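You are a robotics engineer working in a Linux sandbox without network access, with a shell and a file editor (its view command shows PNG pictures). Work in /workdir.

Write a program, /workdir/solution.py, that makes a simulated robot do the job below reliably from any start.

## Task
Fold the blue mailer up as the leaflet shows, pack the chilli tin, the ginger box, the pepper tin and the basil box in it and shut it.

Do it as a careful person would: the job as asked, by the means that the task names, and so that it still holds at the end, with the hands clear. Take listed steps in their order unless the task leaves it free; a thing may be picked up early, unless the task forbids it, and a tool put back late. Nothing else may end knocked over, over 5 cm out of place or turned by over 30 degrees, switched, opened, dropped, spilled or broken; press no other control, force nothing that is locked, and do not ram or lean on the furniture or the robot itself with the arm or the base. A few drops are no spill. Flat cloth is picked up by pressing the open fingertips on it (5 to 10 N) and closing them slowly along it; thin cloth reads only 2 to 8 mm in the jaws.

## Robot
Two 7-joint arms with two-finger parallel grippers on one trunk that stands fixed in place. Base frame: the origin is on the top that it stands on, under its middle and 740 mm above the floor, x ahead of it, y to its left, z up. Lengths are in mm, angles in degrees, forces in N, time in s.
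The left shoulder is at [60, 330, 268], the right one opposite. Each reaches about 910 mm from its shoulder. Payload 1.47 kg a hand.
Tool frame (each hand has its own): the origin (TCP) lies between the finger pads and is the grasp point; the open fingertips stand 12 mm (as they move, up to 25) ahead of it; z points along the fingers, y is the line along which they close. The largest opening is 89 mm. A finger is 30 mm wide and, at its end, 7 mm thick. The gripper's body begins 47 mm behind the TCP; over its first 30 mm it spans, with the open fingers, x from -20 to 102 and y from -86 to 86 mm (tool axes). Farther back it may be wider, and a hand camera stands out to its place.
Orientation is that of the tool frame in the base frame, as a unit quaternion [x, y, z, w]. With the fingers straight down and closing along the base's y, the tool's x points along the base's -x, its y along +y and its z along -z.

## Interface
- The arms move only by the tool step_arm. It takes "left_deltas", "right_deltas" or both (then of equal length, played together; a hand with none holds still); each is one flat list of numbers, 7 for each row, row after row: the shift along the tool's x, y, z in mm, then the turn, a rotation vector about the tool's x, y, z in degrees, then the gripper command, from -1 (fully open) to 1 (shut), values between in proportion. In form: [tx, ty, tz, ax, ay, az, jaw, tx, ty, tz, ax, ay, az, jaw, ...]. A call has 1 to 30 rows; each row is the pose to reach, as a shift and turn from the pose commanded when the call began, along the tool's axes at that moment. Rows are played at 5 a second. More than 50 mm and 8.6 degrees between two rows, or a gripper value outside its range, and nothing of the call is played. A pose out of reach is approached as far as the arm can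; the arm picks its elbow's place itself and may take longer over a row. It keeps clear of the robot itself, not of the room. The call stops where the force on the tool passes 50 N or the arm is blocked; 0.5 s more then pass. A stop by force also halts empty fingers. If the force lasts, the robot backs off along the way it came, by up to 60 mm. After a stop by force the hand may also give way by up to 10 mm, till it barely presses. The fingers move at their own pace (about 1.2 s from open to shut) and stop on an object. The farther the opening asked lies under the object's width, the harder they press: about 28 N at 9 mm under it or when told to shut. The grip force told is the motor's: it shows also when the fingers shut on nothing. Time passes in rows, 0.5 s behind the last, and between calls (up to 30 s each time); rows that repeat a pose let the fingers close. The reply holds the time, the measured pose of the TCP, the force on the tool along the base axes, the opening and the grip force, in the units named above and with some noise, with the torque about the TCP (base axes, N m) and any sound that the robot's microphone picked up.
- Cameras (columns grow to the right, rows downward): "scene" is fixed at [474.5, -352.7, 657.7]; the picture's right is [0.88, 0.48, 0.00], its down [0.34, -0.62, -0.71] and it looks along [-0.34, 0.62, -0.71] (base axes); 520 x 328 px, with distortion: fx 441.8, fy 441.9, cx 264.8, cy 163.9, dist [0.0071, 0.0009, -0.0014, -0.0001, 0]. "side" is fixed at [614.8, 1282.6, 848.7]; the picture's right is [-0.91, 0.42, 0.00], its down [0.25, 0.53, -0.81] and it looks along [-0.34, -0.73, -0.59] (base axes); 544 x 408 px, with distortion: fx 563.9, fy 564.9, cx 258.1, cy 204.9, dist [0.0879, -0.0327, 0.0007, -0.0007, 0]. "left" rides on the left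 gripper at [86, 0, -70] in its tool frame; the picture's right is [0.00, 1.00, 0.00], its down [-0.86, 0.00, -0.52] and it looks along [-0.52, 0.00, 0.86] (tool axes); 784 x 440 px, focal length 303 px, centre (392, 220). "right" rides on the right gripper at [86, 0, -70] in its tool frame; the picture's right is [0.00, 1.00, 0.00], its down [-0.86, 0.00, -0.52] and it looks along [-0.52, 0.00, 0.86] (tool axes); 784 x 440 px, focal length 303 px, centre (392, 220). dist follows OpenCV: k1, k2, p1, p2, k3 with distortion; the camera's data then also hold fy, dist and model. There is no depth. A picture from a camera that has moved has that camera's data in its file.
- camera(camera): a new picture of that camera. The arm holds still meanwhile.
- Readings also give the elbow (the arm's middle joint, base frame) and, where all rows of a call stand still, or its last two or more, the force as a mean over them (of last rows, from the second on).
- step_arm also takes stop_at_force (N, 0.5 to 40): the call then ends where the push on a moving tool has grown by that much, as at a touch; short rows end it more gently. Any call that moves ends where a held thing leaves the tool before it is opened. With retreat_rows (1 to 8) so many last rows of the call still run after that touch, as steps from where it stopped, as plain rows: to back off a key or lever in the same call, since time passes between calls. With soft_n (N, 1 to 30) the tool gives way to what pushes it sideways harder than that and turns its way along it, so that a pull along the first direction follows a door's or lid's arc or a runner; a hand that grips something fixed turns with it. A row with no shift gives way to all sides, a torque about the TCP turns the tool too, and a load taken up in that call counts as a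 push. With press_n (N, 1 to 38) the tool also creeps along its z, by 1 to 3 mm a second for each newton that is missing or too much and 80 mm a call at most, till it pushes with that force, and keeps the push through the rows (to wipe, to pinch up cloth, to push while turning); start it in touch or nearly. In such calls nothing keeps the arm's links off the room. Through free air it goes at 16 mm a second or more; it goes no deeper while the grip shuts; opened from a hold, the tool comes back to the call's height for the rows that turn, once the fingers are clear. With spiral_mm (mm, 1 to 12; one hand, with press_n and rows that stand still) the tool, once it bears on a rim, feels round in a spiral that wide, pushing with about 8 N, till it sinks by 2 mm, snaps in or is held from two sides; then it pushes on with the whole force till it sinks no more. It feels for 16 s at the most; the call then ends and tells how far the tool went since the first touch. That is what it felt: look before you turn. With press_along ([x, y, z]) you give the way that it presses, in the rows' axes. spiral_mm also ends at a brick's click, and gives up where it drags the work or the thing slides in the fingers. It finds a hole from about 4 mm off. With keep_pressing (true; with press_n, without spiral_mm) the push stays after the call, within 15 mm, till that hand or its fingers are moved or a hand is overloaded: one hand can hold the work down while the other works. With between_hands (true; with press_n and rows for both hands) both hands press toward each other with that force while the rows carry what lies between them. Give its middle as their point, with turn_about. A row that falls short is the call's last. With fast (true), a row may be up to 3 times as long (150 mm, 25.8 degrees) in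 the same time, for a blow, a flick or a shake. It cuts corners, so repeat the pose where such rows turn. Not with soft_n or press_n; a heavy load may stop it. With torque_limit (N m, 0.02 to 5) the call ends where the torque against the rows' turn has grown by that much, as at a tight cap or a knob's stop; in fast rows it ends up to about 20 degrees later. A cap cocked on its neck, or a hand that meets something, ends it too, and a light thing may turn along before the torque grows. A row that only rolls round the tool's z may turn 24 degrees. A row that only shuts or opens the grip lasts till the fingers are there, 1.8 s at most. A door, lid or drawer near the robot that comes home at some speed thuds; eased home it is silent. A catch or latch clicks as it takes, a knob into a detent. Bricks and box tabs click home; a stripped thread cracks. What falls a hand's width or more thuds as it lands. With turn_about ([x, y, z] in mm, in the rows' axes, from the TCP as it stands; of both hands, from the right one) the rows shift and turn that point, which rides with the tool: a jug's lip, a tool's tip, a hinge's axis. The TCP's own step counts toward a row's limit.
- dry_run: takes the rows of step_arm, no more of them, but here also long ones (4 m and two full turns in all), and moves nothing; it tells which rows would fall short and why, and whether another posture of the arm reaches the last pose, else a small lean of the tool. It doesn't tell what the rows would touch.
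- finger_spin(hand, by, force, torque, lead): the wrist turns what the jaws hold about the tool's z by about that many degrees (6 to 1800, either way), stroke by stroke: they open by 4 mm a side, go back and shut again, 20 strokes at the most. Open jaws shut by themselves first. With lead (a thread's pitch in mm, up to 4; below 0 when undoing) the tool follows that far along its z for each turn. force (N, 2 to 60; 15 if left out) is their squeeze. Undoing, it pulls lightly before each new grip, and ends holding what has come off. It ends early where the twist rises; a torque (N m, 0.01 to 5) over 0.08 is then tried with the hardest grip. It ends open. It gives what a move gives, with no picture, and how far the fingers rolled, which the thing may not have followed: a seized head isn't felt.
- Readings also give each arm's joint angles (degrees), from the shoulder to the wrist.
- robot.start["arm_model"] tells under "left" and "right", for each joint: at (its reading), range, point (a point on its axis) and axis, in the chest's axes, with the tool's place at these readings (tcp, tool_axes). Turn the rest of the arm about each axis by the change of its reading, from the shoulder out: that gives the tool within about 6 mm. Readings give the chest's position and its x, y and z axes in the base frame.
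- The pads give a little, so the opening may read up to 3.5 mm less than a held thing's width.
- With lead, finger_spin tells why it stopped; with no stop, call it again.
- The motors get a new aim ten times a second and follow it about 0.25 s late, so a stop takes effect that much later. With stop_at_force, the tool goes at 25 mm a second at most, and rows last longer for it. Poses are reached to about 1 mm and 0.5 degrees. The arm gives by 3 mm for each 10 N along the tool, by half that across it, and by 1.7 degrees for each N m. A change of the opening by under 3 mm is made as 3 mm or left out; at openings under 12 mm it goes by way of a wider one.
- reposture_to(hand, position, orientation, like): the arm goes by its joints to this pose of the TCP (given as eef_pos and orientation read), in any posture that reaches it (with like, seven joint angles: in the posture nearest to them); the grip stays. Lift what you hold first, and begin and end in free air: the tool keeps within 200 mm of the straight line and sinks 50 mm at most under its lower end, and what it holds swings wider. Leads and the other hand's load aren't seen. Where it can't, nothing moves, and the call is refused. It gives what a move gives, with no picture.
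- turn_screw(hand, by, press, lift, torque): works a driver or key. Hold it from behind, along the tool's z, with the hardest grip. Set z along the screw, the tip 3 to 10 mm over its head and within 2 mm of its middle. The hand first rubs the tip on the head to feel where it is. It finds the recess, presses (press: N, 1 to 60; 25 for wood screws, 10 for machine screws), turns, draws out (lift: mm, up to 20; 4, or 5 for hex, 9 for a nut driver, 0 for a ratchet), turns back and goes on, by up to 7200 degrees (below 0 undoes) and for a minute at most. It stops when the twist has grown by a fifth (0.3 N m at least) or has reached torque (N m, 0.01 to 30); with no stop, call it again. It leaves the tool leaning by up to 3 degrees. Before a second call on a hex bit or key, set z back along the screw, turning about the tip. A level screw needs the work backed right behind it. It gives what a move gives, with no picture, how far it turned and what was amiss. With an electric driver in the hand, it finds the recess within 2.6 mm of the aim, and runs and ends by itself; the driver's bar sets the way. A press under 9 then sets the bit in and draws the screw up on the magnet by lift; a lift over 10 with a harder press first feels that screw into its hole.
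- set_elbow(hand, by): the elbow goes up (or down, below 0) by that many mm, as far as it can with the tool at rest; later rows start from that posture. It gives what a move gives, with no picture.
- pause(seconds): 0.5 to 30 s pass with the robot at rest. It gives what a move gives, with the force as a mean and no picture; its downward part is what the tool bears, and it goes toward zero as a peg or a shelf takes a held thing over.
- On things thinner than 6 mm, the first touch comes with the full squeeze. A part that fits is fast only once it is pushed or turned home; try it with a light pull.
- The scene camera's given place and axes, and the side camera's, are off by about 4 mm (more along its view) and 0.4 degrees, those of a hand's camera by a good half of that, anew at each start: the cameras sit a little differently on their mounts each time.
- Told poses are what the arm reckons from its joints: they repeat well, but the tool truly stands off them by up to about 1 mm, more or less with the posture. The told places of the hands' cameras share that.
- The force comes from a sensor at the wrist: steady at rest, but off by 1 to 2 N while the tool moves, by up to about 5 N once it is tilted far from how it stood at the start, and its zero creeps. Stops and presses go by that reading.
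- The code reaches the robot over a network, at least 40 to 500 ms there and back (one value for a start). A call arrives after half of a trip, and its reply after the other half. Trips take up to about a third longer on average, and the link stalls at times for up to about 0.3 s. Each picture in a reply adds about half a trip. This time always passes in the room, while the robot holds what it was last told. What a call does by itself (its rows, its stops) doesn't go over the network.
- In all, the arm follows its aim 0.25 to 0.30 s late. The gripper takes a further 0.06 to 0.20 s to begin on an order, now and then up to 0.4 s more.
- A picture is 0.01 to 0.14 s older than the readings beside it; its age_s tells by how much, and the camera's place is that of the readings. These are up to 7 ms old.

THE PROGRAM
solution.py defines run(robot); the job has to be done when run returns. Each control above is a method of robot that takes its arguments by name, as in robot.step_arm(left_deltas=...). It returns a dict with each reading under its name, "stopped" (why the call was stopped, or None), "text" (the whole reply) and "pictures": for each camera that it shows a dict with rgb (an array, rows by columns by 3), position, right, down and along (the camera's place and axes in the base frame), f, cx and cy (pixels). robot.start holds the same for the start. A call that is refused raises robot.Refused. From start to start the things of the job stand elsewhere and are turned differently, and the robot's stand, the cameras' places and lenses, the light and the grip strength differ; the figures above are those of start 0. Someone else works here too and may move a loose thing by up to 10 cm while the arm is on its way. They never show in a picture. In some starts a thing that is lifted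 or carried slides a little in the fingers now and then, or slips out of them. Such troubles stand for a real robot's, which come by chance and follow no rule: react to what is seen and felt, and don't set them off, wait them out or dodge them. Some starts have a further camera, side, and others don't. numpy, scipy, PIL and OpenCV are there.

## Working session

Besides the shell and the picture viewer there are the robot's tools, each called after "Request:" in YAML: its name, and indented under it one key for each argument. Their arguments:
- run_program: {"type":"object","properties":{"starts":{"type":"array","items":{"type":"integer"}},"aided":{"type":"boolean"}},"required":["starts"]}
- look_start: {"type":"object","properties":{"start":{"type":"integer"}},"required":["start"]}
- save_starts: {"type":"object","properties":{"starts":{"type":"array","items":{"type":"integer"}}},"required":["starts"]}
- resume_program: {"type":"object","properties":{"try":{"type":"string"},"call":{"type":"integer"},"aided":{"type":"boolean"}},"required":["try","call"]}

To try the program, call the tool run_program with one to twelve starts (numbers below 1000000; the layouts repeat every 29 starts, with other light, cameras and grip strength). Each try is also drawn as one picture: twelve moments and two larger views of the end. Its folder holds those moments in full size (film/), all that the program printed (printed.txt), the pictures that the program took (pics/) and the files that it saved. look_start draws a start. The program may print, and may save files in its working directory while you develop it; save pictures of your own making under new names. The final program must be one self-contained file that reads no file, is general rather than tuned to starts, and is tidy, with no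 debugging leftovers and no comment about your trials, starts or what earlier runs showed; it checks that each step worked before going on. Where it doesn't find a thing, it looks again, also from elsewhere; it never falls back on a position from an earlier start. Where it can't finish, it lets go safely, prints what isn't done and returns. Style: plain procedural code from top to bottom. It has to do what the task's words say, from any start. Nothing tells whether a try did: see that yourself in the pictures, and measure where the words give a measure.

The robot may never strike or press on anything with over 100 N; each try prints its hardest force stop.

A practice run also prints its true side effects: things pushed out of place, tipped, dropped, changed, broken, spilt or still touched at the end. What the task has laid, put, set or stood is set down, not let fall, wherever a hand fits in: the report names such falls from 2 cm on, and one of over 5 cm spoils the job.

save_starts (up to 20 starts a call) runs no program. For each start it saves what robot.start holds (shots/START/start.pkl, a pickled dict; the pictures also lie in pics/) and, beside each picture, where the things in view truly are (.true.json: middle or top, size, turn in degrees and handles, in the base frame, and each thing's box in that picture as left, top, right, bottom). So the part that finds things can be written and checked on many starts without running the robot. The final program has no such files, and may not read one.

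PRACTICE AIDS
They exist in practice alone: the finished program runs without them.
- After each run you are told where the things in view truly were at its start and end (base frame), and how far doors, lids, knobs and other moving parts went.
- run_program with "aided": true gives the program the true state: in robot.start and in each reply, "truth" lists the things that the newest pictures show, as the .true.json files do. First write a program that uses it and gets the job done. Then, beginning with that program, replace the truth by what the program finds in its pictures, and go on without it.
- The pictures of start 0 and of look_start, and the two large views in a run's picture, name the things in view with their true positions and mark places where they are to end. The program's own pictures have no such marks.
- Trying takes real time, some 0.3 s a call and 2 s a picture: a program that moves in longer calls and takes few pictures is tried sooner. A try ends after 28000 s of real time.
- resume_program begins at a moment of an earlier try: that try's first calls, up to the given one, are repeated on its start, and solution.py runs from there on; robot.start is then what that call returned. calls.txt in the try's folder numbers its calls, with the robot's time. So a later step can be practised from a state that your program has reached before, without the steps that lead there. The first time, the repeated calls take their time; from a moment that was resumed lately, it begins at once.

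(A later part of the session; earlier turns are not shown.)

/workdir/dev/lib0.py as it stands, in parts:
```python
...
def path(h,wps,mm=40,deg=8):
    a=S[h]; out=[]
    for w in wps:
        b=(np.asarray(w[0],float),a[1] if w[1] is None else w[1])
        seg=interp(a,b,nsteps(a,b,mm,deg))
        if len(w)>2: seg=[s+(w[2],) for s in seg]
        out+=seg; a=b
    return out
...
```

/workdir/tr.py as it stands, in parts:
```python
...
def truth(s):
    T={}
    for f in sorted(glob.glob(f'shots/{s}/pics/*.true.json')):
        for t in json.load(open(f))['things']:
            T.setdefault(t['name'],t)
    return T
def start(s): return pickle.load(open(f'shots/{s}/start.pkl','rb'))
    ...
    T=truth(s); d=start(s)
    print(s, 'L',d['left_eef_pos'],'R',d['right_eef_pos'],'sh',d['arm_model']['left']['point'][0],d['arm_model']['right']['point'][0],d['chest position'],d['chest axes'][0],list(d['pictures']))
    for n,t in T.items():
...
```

```bash
cd /workdir; cat > dev/viz.py <<'E'
import numpy as np, cv2, pickle, json
def project(pc,P):
    d=np.asarray(P,float)-pc['position']; z=d@np.array(pc['along']); z=np.where(z>1,z,np.nan); x=d@np.array(pc['right'])/z; y=d@np.array(pc['down'])/z
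    if 'dist' in pc:
        k1,k2,p1,p2,k3=pc['dist']; r2=x*x+y*y; g=1+k1*r2+k2*r2**2+k3*r2**3; g=np.where(r2<1.2,g,np.nan)
        x,y=x*g+2*p1*x*y+p2*(r2+2*x*x),y*g+p1*(r2+2*y*y)+2*p2*x*y
    return np.stack([pc['f']*x+pc['cx'],pc.get('fy',pc['f'])*y+pc['cy']],-1)
def rect(pc,o,a,b,ar,br,s):
    A,B=np.meshgrid(np.arange(ar[0],ar[1],1/s),np.arange(br[1],br[0],-1/s))
    uv=np.nan_to_num(project(pc,o+A[...,None]*a+B[...,None]*b),nan=-10).astype(np.float32)-0.5
    return cv2.remap(np.ascontiguousarray(pc['rgb']),uv[...,0],uv[...,1],cv2.INTER_CUBIC)
def grid(im,ar,br,s,st=20):
    ov=im.copy()
    for a in range(-(-ar[0]//st)*st,ar[1],st):
        x=int((a-ar[0])*s); cv2.line(ov,(x,0),(x,im.shape[0]),(255,255,0),1)
    for b in range(-(-br[0]//st)*st,br[1],st):
        y=int((br[1]-b)*s); cv2.line(ov,(0,y),(im.shape[1],y),(255,255,0),1)
    im=cv2.addWeighted(im,.75,ov,.25,0)
    for a in range(-(-ar[0]//st)*st,ar[1],st): cv2.putText(im,str(a),(int((a-ar[0])*s)+1,11),0,.35,(255,0,0))
    for b in range(-(-br[0]//st)*st,br[1],st): cv2.putText(im,str(b),(1,int((br[1]-b)*s)-1),0,.35,(255,0,0))
    return im
def save(f,im): cv2.imwrite(f,im[...,::-1])
def load(f):
    pc=json.load(open(f[:-4]+'.json')); pc={k:(np.array(v) if isinstance(v,list) else v) for k,v in pc.items()}; pc['rgb']=cv2.imread(f)[...,::-1].copy(); return pc
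E
cd dev; python3 - <<'E'
from viz import *
P=pickle.load(open('../runs/013_start27/P.pkl','rb'))
ims=[]
for k in (0,2,3):
    p,R=P['pose%d'%k]; ar=(-110,130); br=(-40,300)
    im=rect(P['hand%d'%k],p,np.array([1.,0,0]),np.array([0,0,1.]),ar,br,2.6)
    im=(255*(im/255.)**.6).astype(np.uint8)
    ims.append(grid(im,ar,br,2.6))
save('/tmp/a.png',np.hstack(ims))
c,R=P['M']; ar=(-250,250); br=(-140,320)
im=rect(P['blank0'],c+[0,0,3],R[:,0],R[:,1],ar,br,2.6)
save('/tmp/b.png',grid(im,ar,br,2.6))
E
```

```text
(no output)
```

View /tmp/a.png

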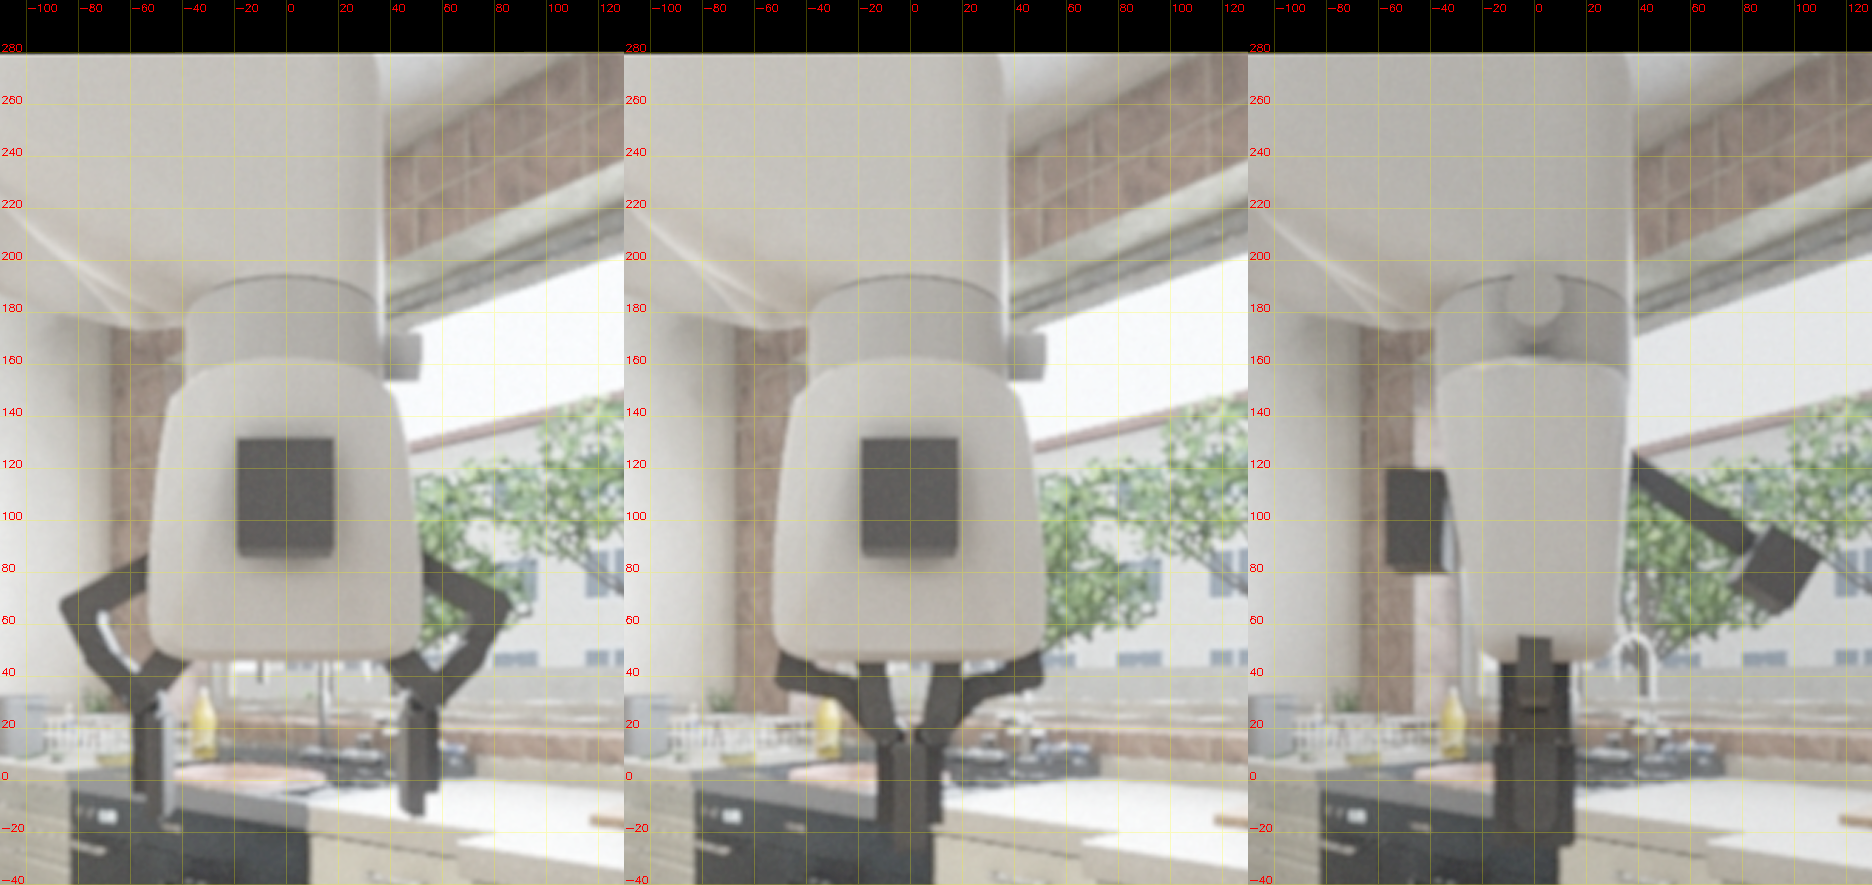

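View /tmp/b.png

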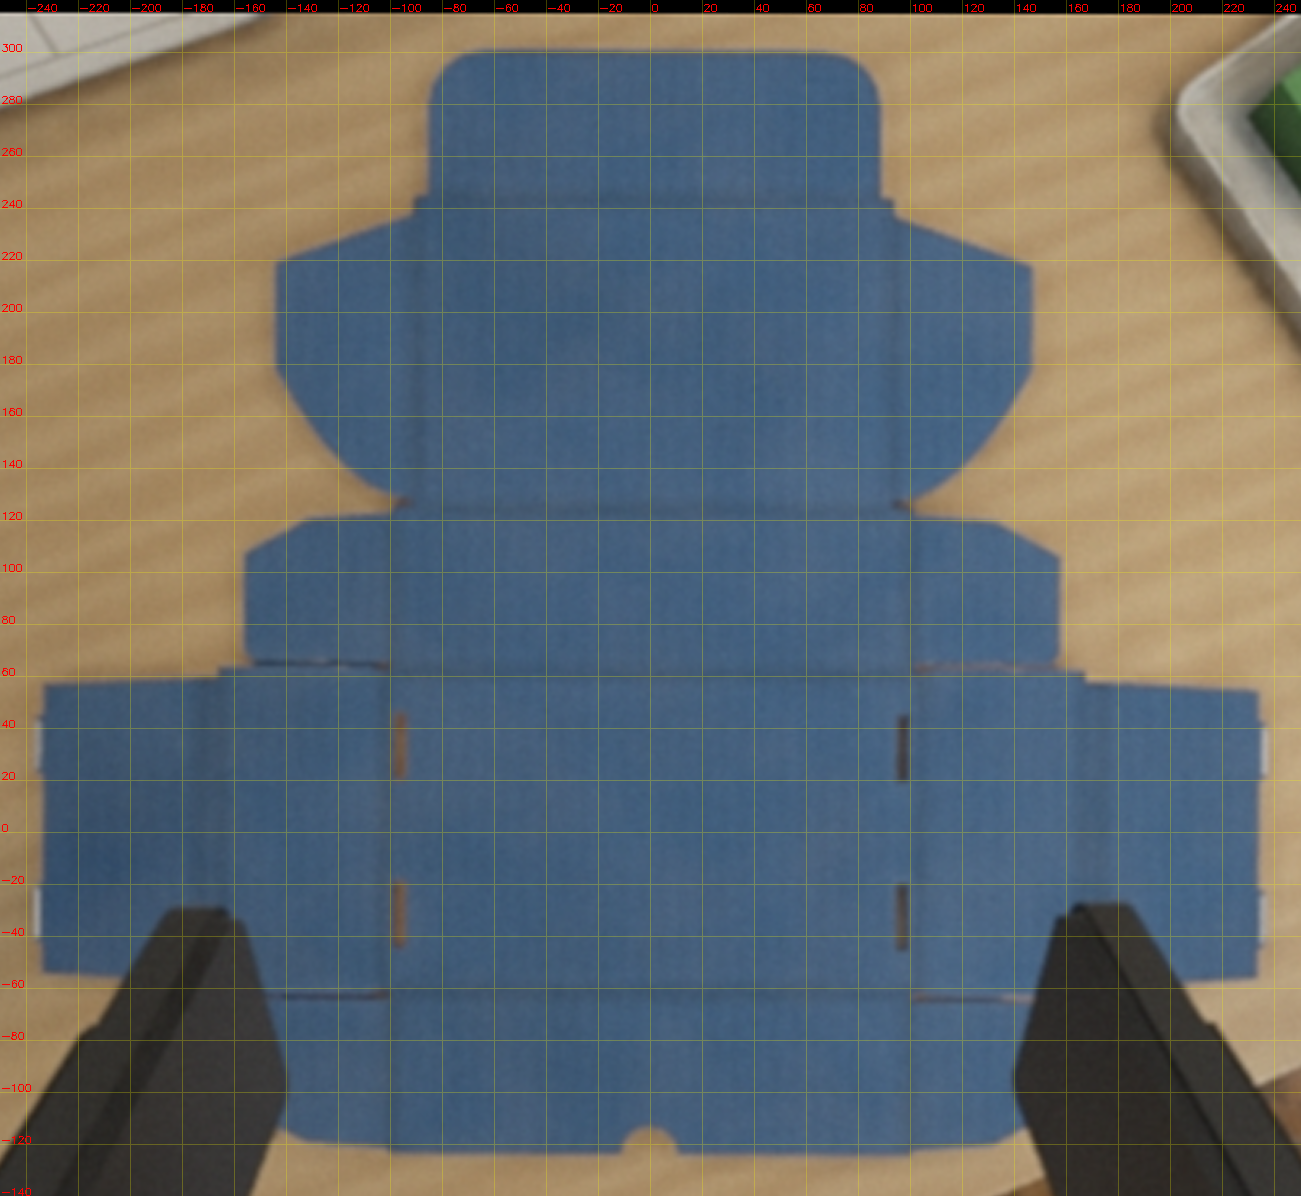

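```bash
cd /workdir; cat > dev/top.py <<'E'
import sys; sys.path[:0]=['/workdir','/workdir/dev']
from viz import *; from tr import *
ims=[]
for s,alts in ((6,[6]),(11,[11,40,69]),(15,[15,44]),(20,[20,49]),(27,[27,56,85]),(28,[28,57,86])):
    ar=(-1000,1000); br=(-500,1000); st=[]
    for a in alts:
      d=start(a)
      for c in ('scene','side','left','right'):
        im=rect(d['pictures'][c],np.zeros(3),np.array([0,-1.,0]),np.array([1.,0,0]),ar,br,.33).astype(float); st.append(im)
    st=np.array(st); 
    sat=(st.max(-1)-st.min(-1))/(st.max(-1)+20)*np.minimum(st.max(-1),150)
    im=np.take_along_axis(st,sat.argmax(0)[None,...,None],0)[0].astype(np.uint8)
    im=grid(im,ar,br,.33,200)
    for y in(330,-330): cv2.circle(im,(int((y+1000)*.33),int(940*.33)),21,(255,0,0),2)
    cv2.putText(im,str(s),(30,50),0,1,(255,255,255),2); ims.append(im)
save('/tmp/a.png',np.vstack([np.hstack(ims[:3]),np.hstack(ims[3:])]))
E
python3 dev/top.py
```

```text
(no output)
```

View /tmp/a.png

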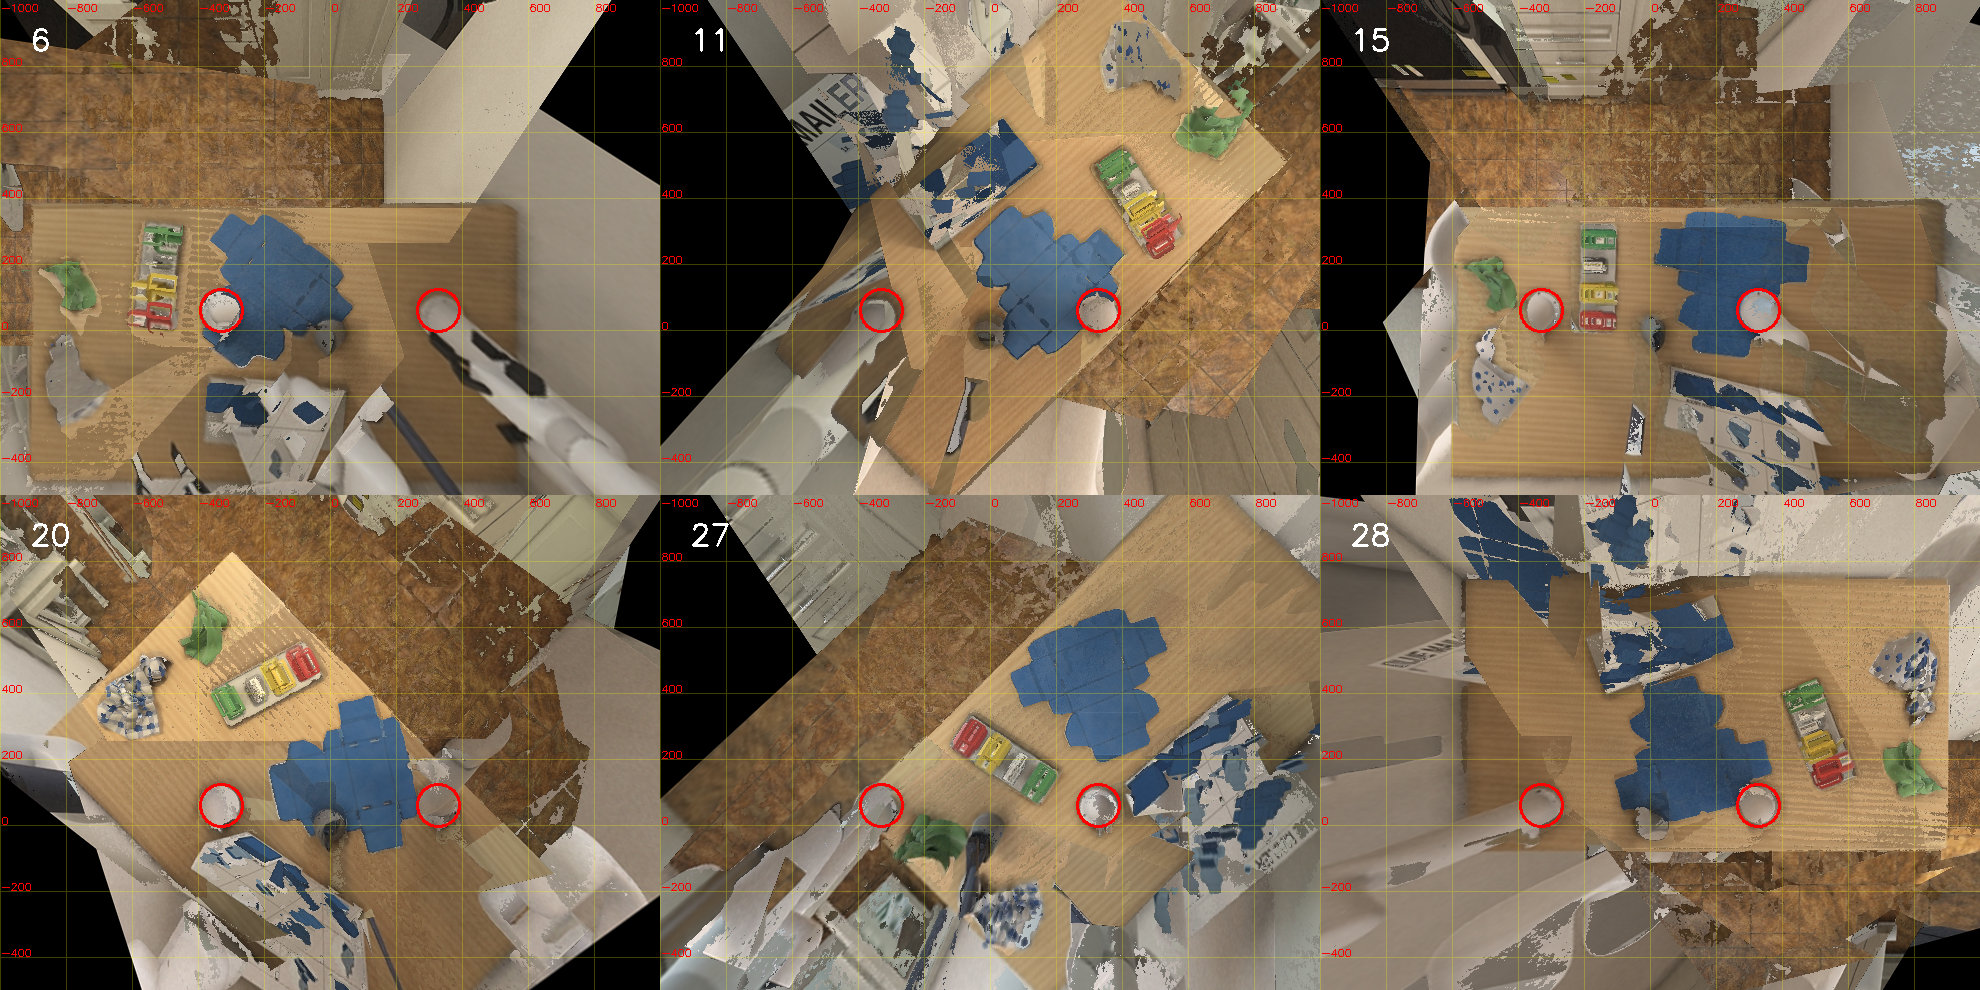

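```bash
cd /workdir; cat > dev/top.py <<'E'
import sys; sys.path[:0]=['/workdir','/workdir/dev']
from viz import *; from tr import *
ims=[]
for s in (19,24,20):
    pc=start(s)['pictures']['scene']; print(pc['position'])
    ar=(-160,120); br=(-60,600)
    ims.append(grid(rect(pc,np.zeros(3),np.array([1.,0,0]),np.array([0,0,1.]),ar,br,1.2),ar,br,1.2,40))
pc=start(11)['pictures']['scene']; t=truth(11)['mailer leaflet']; print(t)
a=np.radians(t['yaw']); u=np.array([np.cos(a),np.sin(a),0]); v=np.array([-u[1],u[0],0]); c=np.array(t['centre'])*[1,1,0]
ar=(-160,200)
ims.append(grid(rect(pc,c+210*u,v,np.array([0,0,1.]),ar,br,1.2),ar,br,1.2,40))
save('/tmp/a.png',np.hstack(ims))
E
python3 dev/top.py
```

```text
[ 458.5 -380.4  654. ]
[1414.3  686.6 1028.4]
[ 817.7  429.  1190.6]
{'name': 'mailer leaflet', 'centre': [442.0, 63.0, 133.0], 'size': [420.0, 193.0, 265.0], 'yaw': -52.0, 'tilt': 0, 'foot_top_z': [0.0, 265.0], 'box': [328, 0, 784, 430]}
```

View /tmp/a.png

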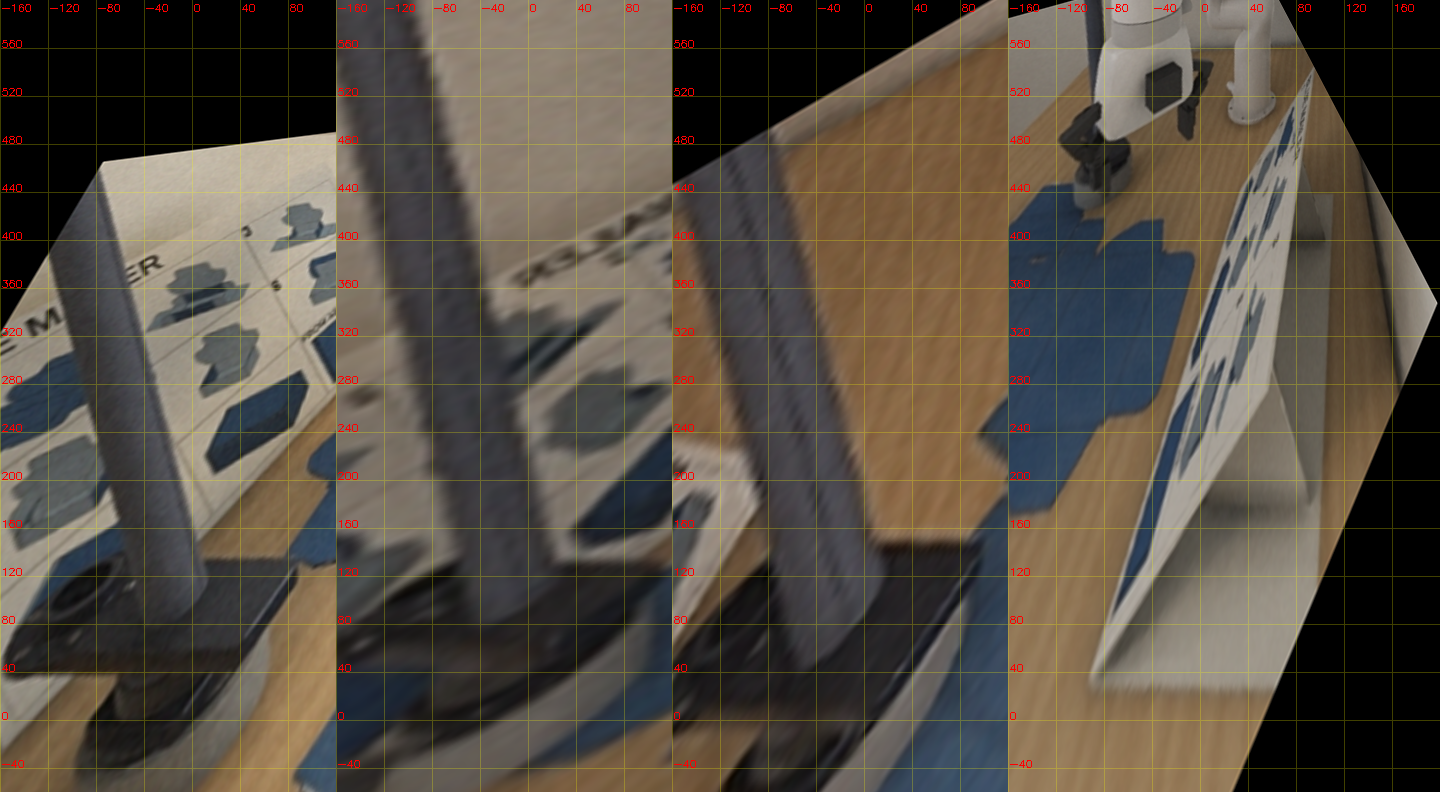

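```bash
cd /workdir && ls && ls dev runs && cat dev/lib0.py
```

```text
dev
pics
runs
shots
solution.py
start0
t2.py
tr.py
dev:
e1.py
e2.py
e3.py
e4.py
e5.py
e6.py
e7.py
e8.py
e9.py
lib0.py
top.py
viz.py

runs:
003_start0
004_start0
006_start29
007_start2
008_start2
009_start2
010_start2
011_start2
012_start2
013_start27
import numpy as np, cv2, pickle, json
from scipy.spatial.transform import Rotation as Rot, Slerp
np.set_printoptions(precision=1,suppress=True,linewidth=200)
S={}
def unit(v):
    v=np.asarray(v,float); return v/np.linalg.norm(v)
def frame(z,x):
    z=unit(z); x=np.asarray(x,float); x=unit(x-z*(x@z)); return np.column_stack([x,np.cross(z,x),z])
def init(robot):
    S['robot']=robot; S['r']=robot.start; S['T']={}
    for h in('left','right'):
        S[h]=meas(h); S[h+'jaw']=robot.start[h+'_opening']
    note(robot.start)
def note(r):
    if 'left_eef_pos' in r: S['r']=r
    t=r.get('truth')
    if t:
        if isinstance(t,dict): t=t.get('things',[])
        for a in t: S['T'][a['name']]=a
def meas(h):
    r=S['r']; return np.array(r[h+'_eef_pos'],float),Rot.from_quat(r[h+'_orientation']).as_matrix()
def jawcmd(mm): return float(np.clip(1-2*mm/88.8,-1,1))
def interp(a,b,n):
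    rv=Rot.from_matrix(a[1].T@b[1]).as_rotvec()
    return [(a[0]+(b[0]-a[0])*k/n,a[1]@Rot.from_rotvec(rv*k/n).as_matrix()) for k in range(1,n+1)]
def nsteps(a,b,mm,deg):
    return max(1,int(np.ceil(max(np.linalg.norm(b[0]-a[0])/mm,np.degrees(Rot.from_matrix(a[1].T@b[1]).magnitude())/deg))))
def play(paths,**kw):
    n=max(len(p) for p in paths.values())
    for h in paths: paths[h]=paths[h]+[paths[h][-1]]*(n-len(paths[h]))
    for i in range(0,n,30):
        args={}
        for h,p in paths.items():
            p0,R0=S[h]; rows=[]
            for q in p[i:i+30]:
                if len(q)>2: S[h+'jaw']=q[2]
                rows+=list(R0.T@(q[0]-p0))+list(np.degrees(Rot.from_matrix(R0.T@q[1]).as_rotvec()))+[jawcmd(S[h+'jaw'])]
            args[h+'_deltas']=[float(v) for v in rows]
        r=S['robot'].step_arm(**args,**kw); note(r)
        for h,p in paths.items():
            S[h]=p[i:i+30][-1][:2]
            m=meas(h)
            print(f"t={r['time_s']:.1f}",h,m[0],'err',m[0]-S[h][0],round(np.degrees(Rot.from_matrix(m[1].T@S[h][1]).magnitude()),1),'F',r[h+'_contact_force'],'op',r[h+'_opening'],(r['stopped'] or '').split(';')[0].replace('stopped in ','').replace('the force on the tool changed by as much as was asked','force'),{k:v for k,v in r.items() if 'sound' in k or 'heard' in k} or '')
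            if r['stopped']: S[h]=m
        if r['stopped']: break
    return r
def path(h,wps,mm=40,deg=8):
    a=S[h]; out=[]
    for w in wps:
        b=(np.asarray(w[0],float),a[1] if w[1] is None else w[1])
        seg=interp(a,b,nsteps(a,b,mm,deg))
        if len(w)>2: seg=[s+(w[2],) for s in seg]
        out+=seg; a=b
    return out
def move(h,p,R=None,jaw=None,mm=40,deg=8,**kw):
    return play({h:path(h,[(p,R) if jaw is None else (p,R,jaw)],mm,deg)},**kw)
def pic(c):
    r=S['robot'].camera(camera=c); note(r); return r['pictures'][c]
CAMP=np.array([86,0,-70.]); CAMR=np.array([[0,1,0],[-.8564,0,-.5164],[-.5164,0,.8564]]).T
def campose(eye,at,down):
    a=unit(np.asarray(at,float)-eye); d=np.asarray(down,float); d=unit(d-a*(d@a))
    R=np.column_stack([np.cross(d,a),d,a])@CAMR.T
    R=Rot.from_matrix(R).as_matrix()
    return np.asarray(eye,float)-R@CAMP,R
import io,contextlib
def quiet(): return contextlib.redirect_stdout(io.StringIO())
def tipz(j): return float(np.interp(j,[0,10,20,35,50,65,78,88.8],[25.3,26.1,26.5,25.6,24.1,21.4,17.2,13.4]))
def Rz(a): return Rot.from_euler('z',a,degrees=True).as_matrix()
def setM(c=None,yaw=None):
    m=S['T'].get('blue mailer')
    if c is None: c,yaw=m['centre'],m['yaw']
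    S['M']=(np.array([c[0],c[1],0.]),Rz(yaw))
def W(p): return S['M'][0]+S['M'][1]@np.asarray(p,float)
def D(v): return S['M'][1]@np.asarray(v,float)
def tip(p,z,x,jaw=0,off=(0,0)):
    R=frame(D(z),D(x)); return (W(p)-R@[off[0],off[1],tipz(jaw)],R,jaw)
def go(h,*wps,mm=40,deg=8,**kw): return play({h:path(h,wps,mm,deg)},**kw)
def look(*cams,tag=''):
    S['T']={}
    for c in cams: pic(c)
    T=S['T']; m=T.get('blue mailer')
    print('   ##',tag,m and (m['centre'],m['yaw'],m['tilt']),{''.join(w[0] for w in n.split()[2:]):int(t['now']) for n,t in T.items() if 'now' in t and abs(t['now'])>=1})
def sc(a): return np.sin(np.radians(a)),np.cos(np.radians(a))
def lean(a,d):
    s,c=sc(a); d=unit([d[0],d[1],0]); return np.array([0,0,-c])-s*d
def hold(h,p,z,x,F=20):
    go(h,tip([p[0],p[1],120],z,x),tip([p[0],p[1],16],z,x))
    go(h,tip([p[0],p[1],-3],z,x),mm=2,stop_at_force=4)
    play({h:[S[h]]*5},press_n=F,press_along=list(S[h][1].T@[0,0,-1.]),keep_pressing=True)
    S[h]=(meas(h)[0],S[h][1])
BASE={'left':np.array([60,330,0.]),'right':np.array([60,-330,0.])}
def wrap(a): return (a+180)%360-180
RD=frame([0,0,-1],[1,0,0])
def polar(h,pose):
    p,R=pose[0]-BASE[h],pose[1]
    az=np.degrees(np.arctan2(p[1],p[0]))
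    ax=np.cross([0,0,-1.],R[:,2]); n=np.linalg.norm(ax)
    sw=ax/n*np.arctan2(n,-R[2,2]) if n>1e-9 else ax*0
    x=Rot.from_rotvec(-sw).apply(R[:,0])
    return np.r_[np.hypot(p[0],p[1]),az,p[2],sw[:2],wrap(np.degrees(np.arctan2(x[1],x[0]))-az)]
def unpolar(h,q):
    return BASE[h]+Rz(q[1])@[q[0],0,q[2]],Rot.from_rotvec([q[3],q[4],0]).as_matrix()@Rz(q[1]+q[5])@RD
def swing(h,w):
    a,b=polar(h,S[h]),polar(h,(np.asarray(w[0],float),w[1]))
    n=1
    while True:
        P=[unpolar(h,a+(b-a)*k/n) for k in range(n+1)]
        if max(nsteps(p,q,45,8.3) for p,q in zip(P,P[1:]))==1: break
        n+=1
    return play({h:[p+tuple(w[2:]) for p in P[1:]]})

def loc(h,jaw=None,off=(0,0)):
    p,R=meas(h); j=S['r'][h+'_opening'] if jaw is None else jaw
    return S['M'][1].T@(p+R@[off[0],off[1],tipz(j)]-S['M'][0])
def floc(h): return S['M'][1].T@np.array(S['r'][h+'_contact_force'])
def run(robot):
    import sys,traceback
    init(robot)
    with open('log.txt','w') as f, contextlib.redirect_stdout(f):
        try: main(robot)
        except Exception: traceback.print_exc(file=f)
```

```bash
cd /workdir && cat dev/e8.py && cat dev/e9.py && cat dev/viz.py && cat tr.py
```

```text
def main(robot):
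    setM()
    dn=[0,0,-1]
    h='right'
    with quiet():
        swing(h,([330,-200,200],frame(dn,[0,-1,0])))
        swing('left',tip([40,40,200],dn,[0,1,0]))
        hold('left',[40,40],dn,[0,1,0],32)
    u=-10; X=[-1,0,0]; L=63
    z=lean(0,[0,-1]); j=0; x=[0,-1,0]; off=(-15,0)
    T=lambda v,zz: tip([u,v,zz],z,x,j,off)
    def rep(tag,cam='scene'):
        print(tag,loc(h,j,off),floc(h),'L',floc('left'),end=''); look(cam)
    with quiet():
        swing(h,T(-131,30)); go(h,T(-131,6))
        go(h,T(-131,-5),mm=1.5,stop_at_force=3)
        z0=loc(h,j,off)[2]
        go(h,T(-131,z0+.4))
        go(h,T(-117,z0+.4),mm=1,stop_at_force=4)
    rep('touch')
    pa=lambda a:list(S[h][1].T@D([0,sc(a)[1],-sc(a)[0]]))
    play({h:[S[h]]*4},press_n=12,press_along=pa(0)); S[h]=(meas(h)[0],S[h][1])
    rep('pressed')
    for a0,a1 in ((0,15),(15,30),(30,45)):
        p0=S[h][0]; arc=lambda a:D([0,-L*sc(a)[1],L*sc(a)[0]])
        play({h:[(p0+arc(a)-arc(a0),S[h][1]) for a in list(np.linspace(a0,a1,9)[1:])+[a1]*2]},press_n=12,press_along=pa((a0+a1)/2)); S[h]=(meas(h)[0],S[h][1])
        rep(a1)
    with quiet(): go(h,T(-135,50),mm=10)
    rep('rel'); setM()
    if S['T']['blue mailer front wall']['now']<8: return
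    for a in (45,60,75,90,110,130):
        with quiet():
          go(h,T(-135,3),T(-120,4),mm=15)
          P=[]
          for b in range(25,a+1,5):
            s,c=sc(b); r=50
            P.append(T(-61.5-r*c-1.5*s,1.5+r*s-1.5*c) if b>=90 else T(-61.5-63*c-1.5*s,max(5,r*s-5)))
          go(h,*P,mm=10)
          play({h:[S[h]]*3})
        rep(f'at {a}')
        note(robot.pause(seconds=5)); print('   held',floc(h))
        with quiet():
            go(h,T(-135,45),mm=15)
            play({h:[S[h]]*3})
        rep(f'rel {a}')
        robot.pause(seconds=10)
        look('scene',tag=f'rel+10 {a}')
    look('right','left','side')
def dry(h,wps):
    p0,R0=S[h]; rows=[]
    for q in wps: rows+=list(R0.T@(np.asarray(q[0],float)-p0))+list(np.degrees(Rot.from_matrix(R0.T@q[1]).as_rotvec()))+[jawcmd(S[h+'jaw'])]
    r=S['robot'].dry_run(**{h+'_deltas':[float(v) for v in rows]}); return r
def main(robot):
    setM(); dn=[0,0,-1]; P={}
    def J(): print('   q',S['r']['left_joint angles'],S['r']['right_joint angles'])
    swing('left',([420,330,300],frame(dn,[1,0,0]),88.8))
    for k,(u,v,z) in enumerate(((0,60,380),(0,200,220),(-130,0,200),(130,0,200),(100,170,170))):
        p,R=campose(W([u,v-20,z]),W([u,v-20,0]),D([0,-1,0]))
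        swing('right',(p,R,88.8)); P['blank%d'%k]=pic('right'); J()
    P['M']=S['M']
    p,R=campose([450,-130,330],[450,200,330],[0,0,-1])
    swing('right',(p,R,88.8)); J()
    for k,(x,j) in enumerate((([0,1,0],88.8),([0,1,0],50),([0,1,0],0),([1,0,0],0))):
        swing('left',([450,200,290],frame(dn,x),j)); play({'left':[S['left']]*5})
        P['hand%d'%k]=pic('right'); P['pose%d'%k]=meas('left'); P['q%d'%k]=S['r']['left_joint angles']
    pickle.dump(P,open('P.pkl','wb'))
    swing('right',([400,-200,300],frame(dn,[0,-1,0]),0))
    swing('left',([400,50,300],frame(dn,[0,1,0]),0))
    for xl,xr in (([0,1,0],[0,-1,0]),([1,0,0],[1,0,0])):
        swing('right',([400,-200,300],frame(dn,xr),0))
        swing('left',([400,50,300],frame(dn,xl),0))
        r=dry('right',[([400,y,300],frame(dn,xr)) for y in range(-190,0,10)]); print({k:v for k,v in r.items() if k!='truth'})
        go('right',([400,-40,300],None),mm=6,stop_at_force=6); J(); pic('scene')
        go('right',([400,-200,300],None))
    swing('left',([420,330,300],frame(dn,[1,0,0]),0))
    swing('right',([300,-60,300],frame(dn,[1,0,0]),0))
    r=dry('right',[([x,0,300],frame(dn,[1,0,0])) for x in range(280,-20,-10)]); print(r['text'])
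    r=dry('right',[([60+x,-330,60],frame(dn,[1,0,0])) for x in range(380,80,-10)]); print(r['text'])
import numpy as np, cv2, pickle, json
def project(pc,P):
    d=np.asarray(P,float)-pc['position']; z=d@np.array(pc['along']); z=np.where(z>1,z,np.nan); x=d@np.array(pc['right'])/z; y=d@np.array(pc['down'])/z
    if 'dist' in pc:
        k1,k2,p1,p2,k3=pc['dist']; r2=x*x+y*y; g=1+k1*r2+k2*r2**2+k3*r2**3; g=np.where(r2<1.2,g,np.nan)
        x,y=x*g+2*p1*x*y+p2*(r2+2*x*x),y*g+p1*(r2+2*y*y)+2*p2*x*y
    return np.stack([pc['f']*x+pc['cx'],pc.get('fy',pc['f'])*y+pc['cy']],-1)
def rect(pc,o,a,b,ar,br,s):
    A,B=np.meshgrid(np.arange(ar[0],ar[1],1/s),np.arange(br[1],br[0],-1/s))
    uv=np.nan_to_num(project(pc,o+A[...,None]*a+B[...,None]*b),nan=-10).astype(np.float32)-0.5
    return cv2.remap(np.ascontiguousarray(pc['rgb']),uv[...,0],uv[...,1],cv2.INTER_CUBIC)
def grid(im,ar,br,s,st=20):
    ov=im.copy()
    for a in range(-(-ar[0]//st)*st,ar[1],st):
        x=int((a-ar[0])*s); cv2.line(ov,(x,0),(x,im.shape[0]),(255,255,0),1)
    for b in range(-(-br[0]//st)*st,br[1],st):
        y=int((br[1]-b)*s); cv2.line(ov,(0,y),(im.shape[1],y),(255,255,0),1)
    im=cv2.addWeighted(im,.75,ov,.25,0)
    for a in range(-(-ar[0]//st)*st,ar[1],st): cv2.putText(im,str(a),(int((a-ar[0])*s)+1,11),0,.35,(255,0,0))
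    for b in range(-(-br[0]//st)*st,br[1],st): cv2.putText(im,str(b),(1,int((br[1]-b)*s)-1),0,.35,(255,0,0))
    return im
def save(f,im): cv2.imwrite(f,im[...,::-1])
def load(f):
    pc=json.load(open(f[:-4]+'.json')); pc={k:(np.array(v) if isinstance(v,list) else v) for k,v in pc.items()}; pc['rgb']=cv2.imread(f)[...,::-1].copy(); return pc
import json,glob,pickle,numpy as np
def truth(s):
    T={}
    for f in sorted(glob.glob(f'shots/{s}/pics/*.true.json')):
        for t in json.load(open(f))['things']:
            T.setdefault(t['name'],t)
    return T
def start(s): return pickle.load(open(f'shots/{s}/start.pkl','rb'))
if __name__=='__main__':
  for s in range(29):
    T=truth(s); d=start(s)
    print(s, 'L',d['left_eef_pos'],'R',d['right_eef_pos'],'sh',d['arm_model']['left']['point'][0],d['arm_model']['right']['point'][0],d['chest position'],d['chest axes'][0],list(d['pictures']))
    for n,t in T.items():
        if 'moves' in t: continue
        print('    ',n,t.get('centre',t.get('top')),t.get('size'),t.get('yaw'))
```

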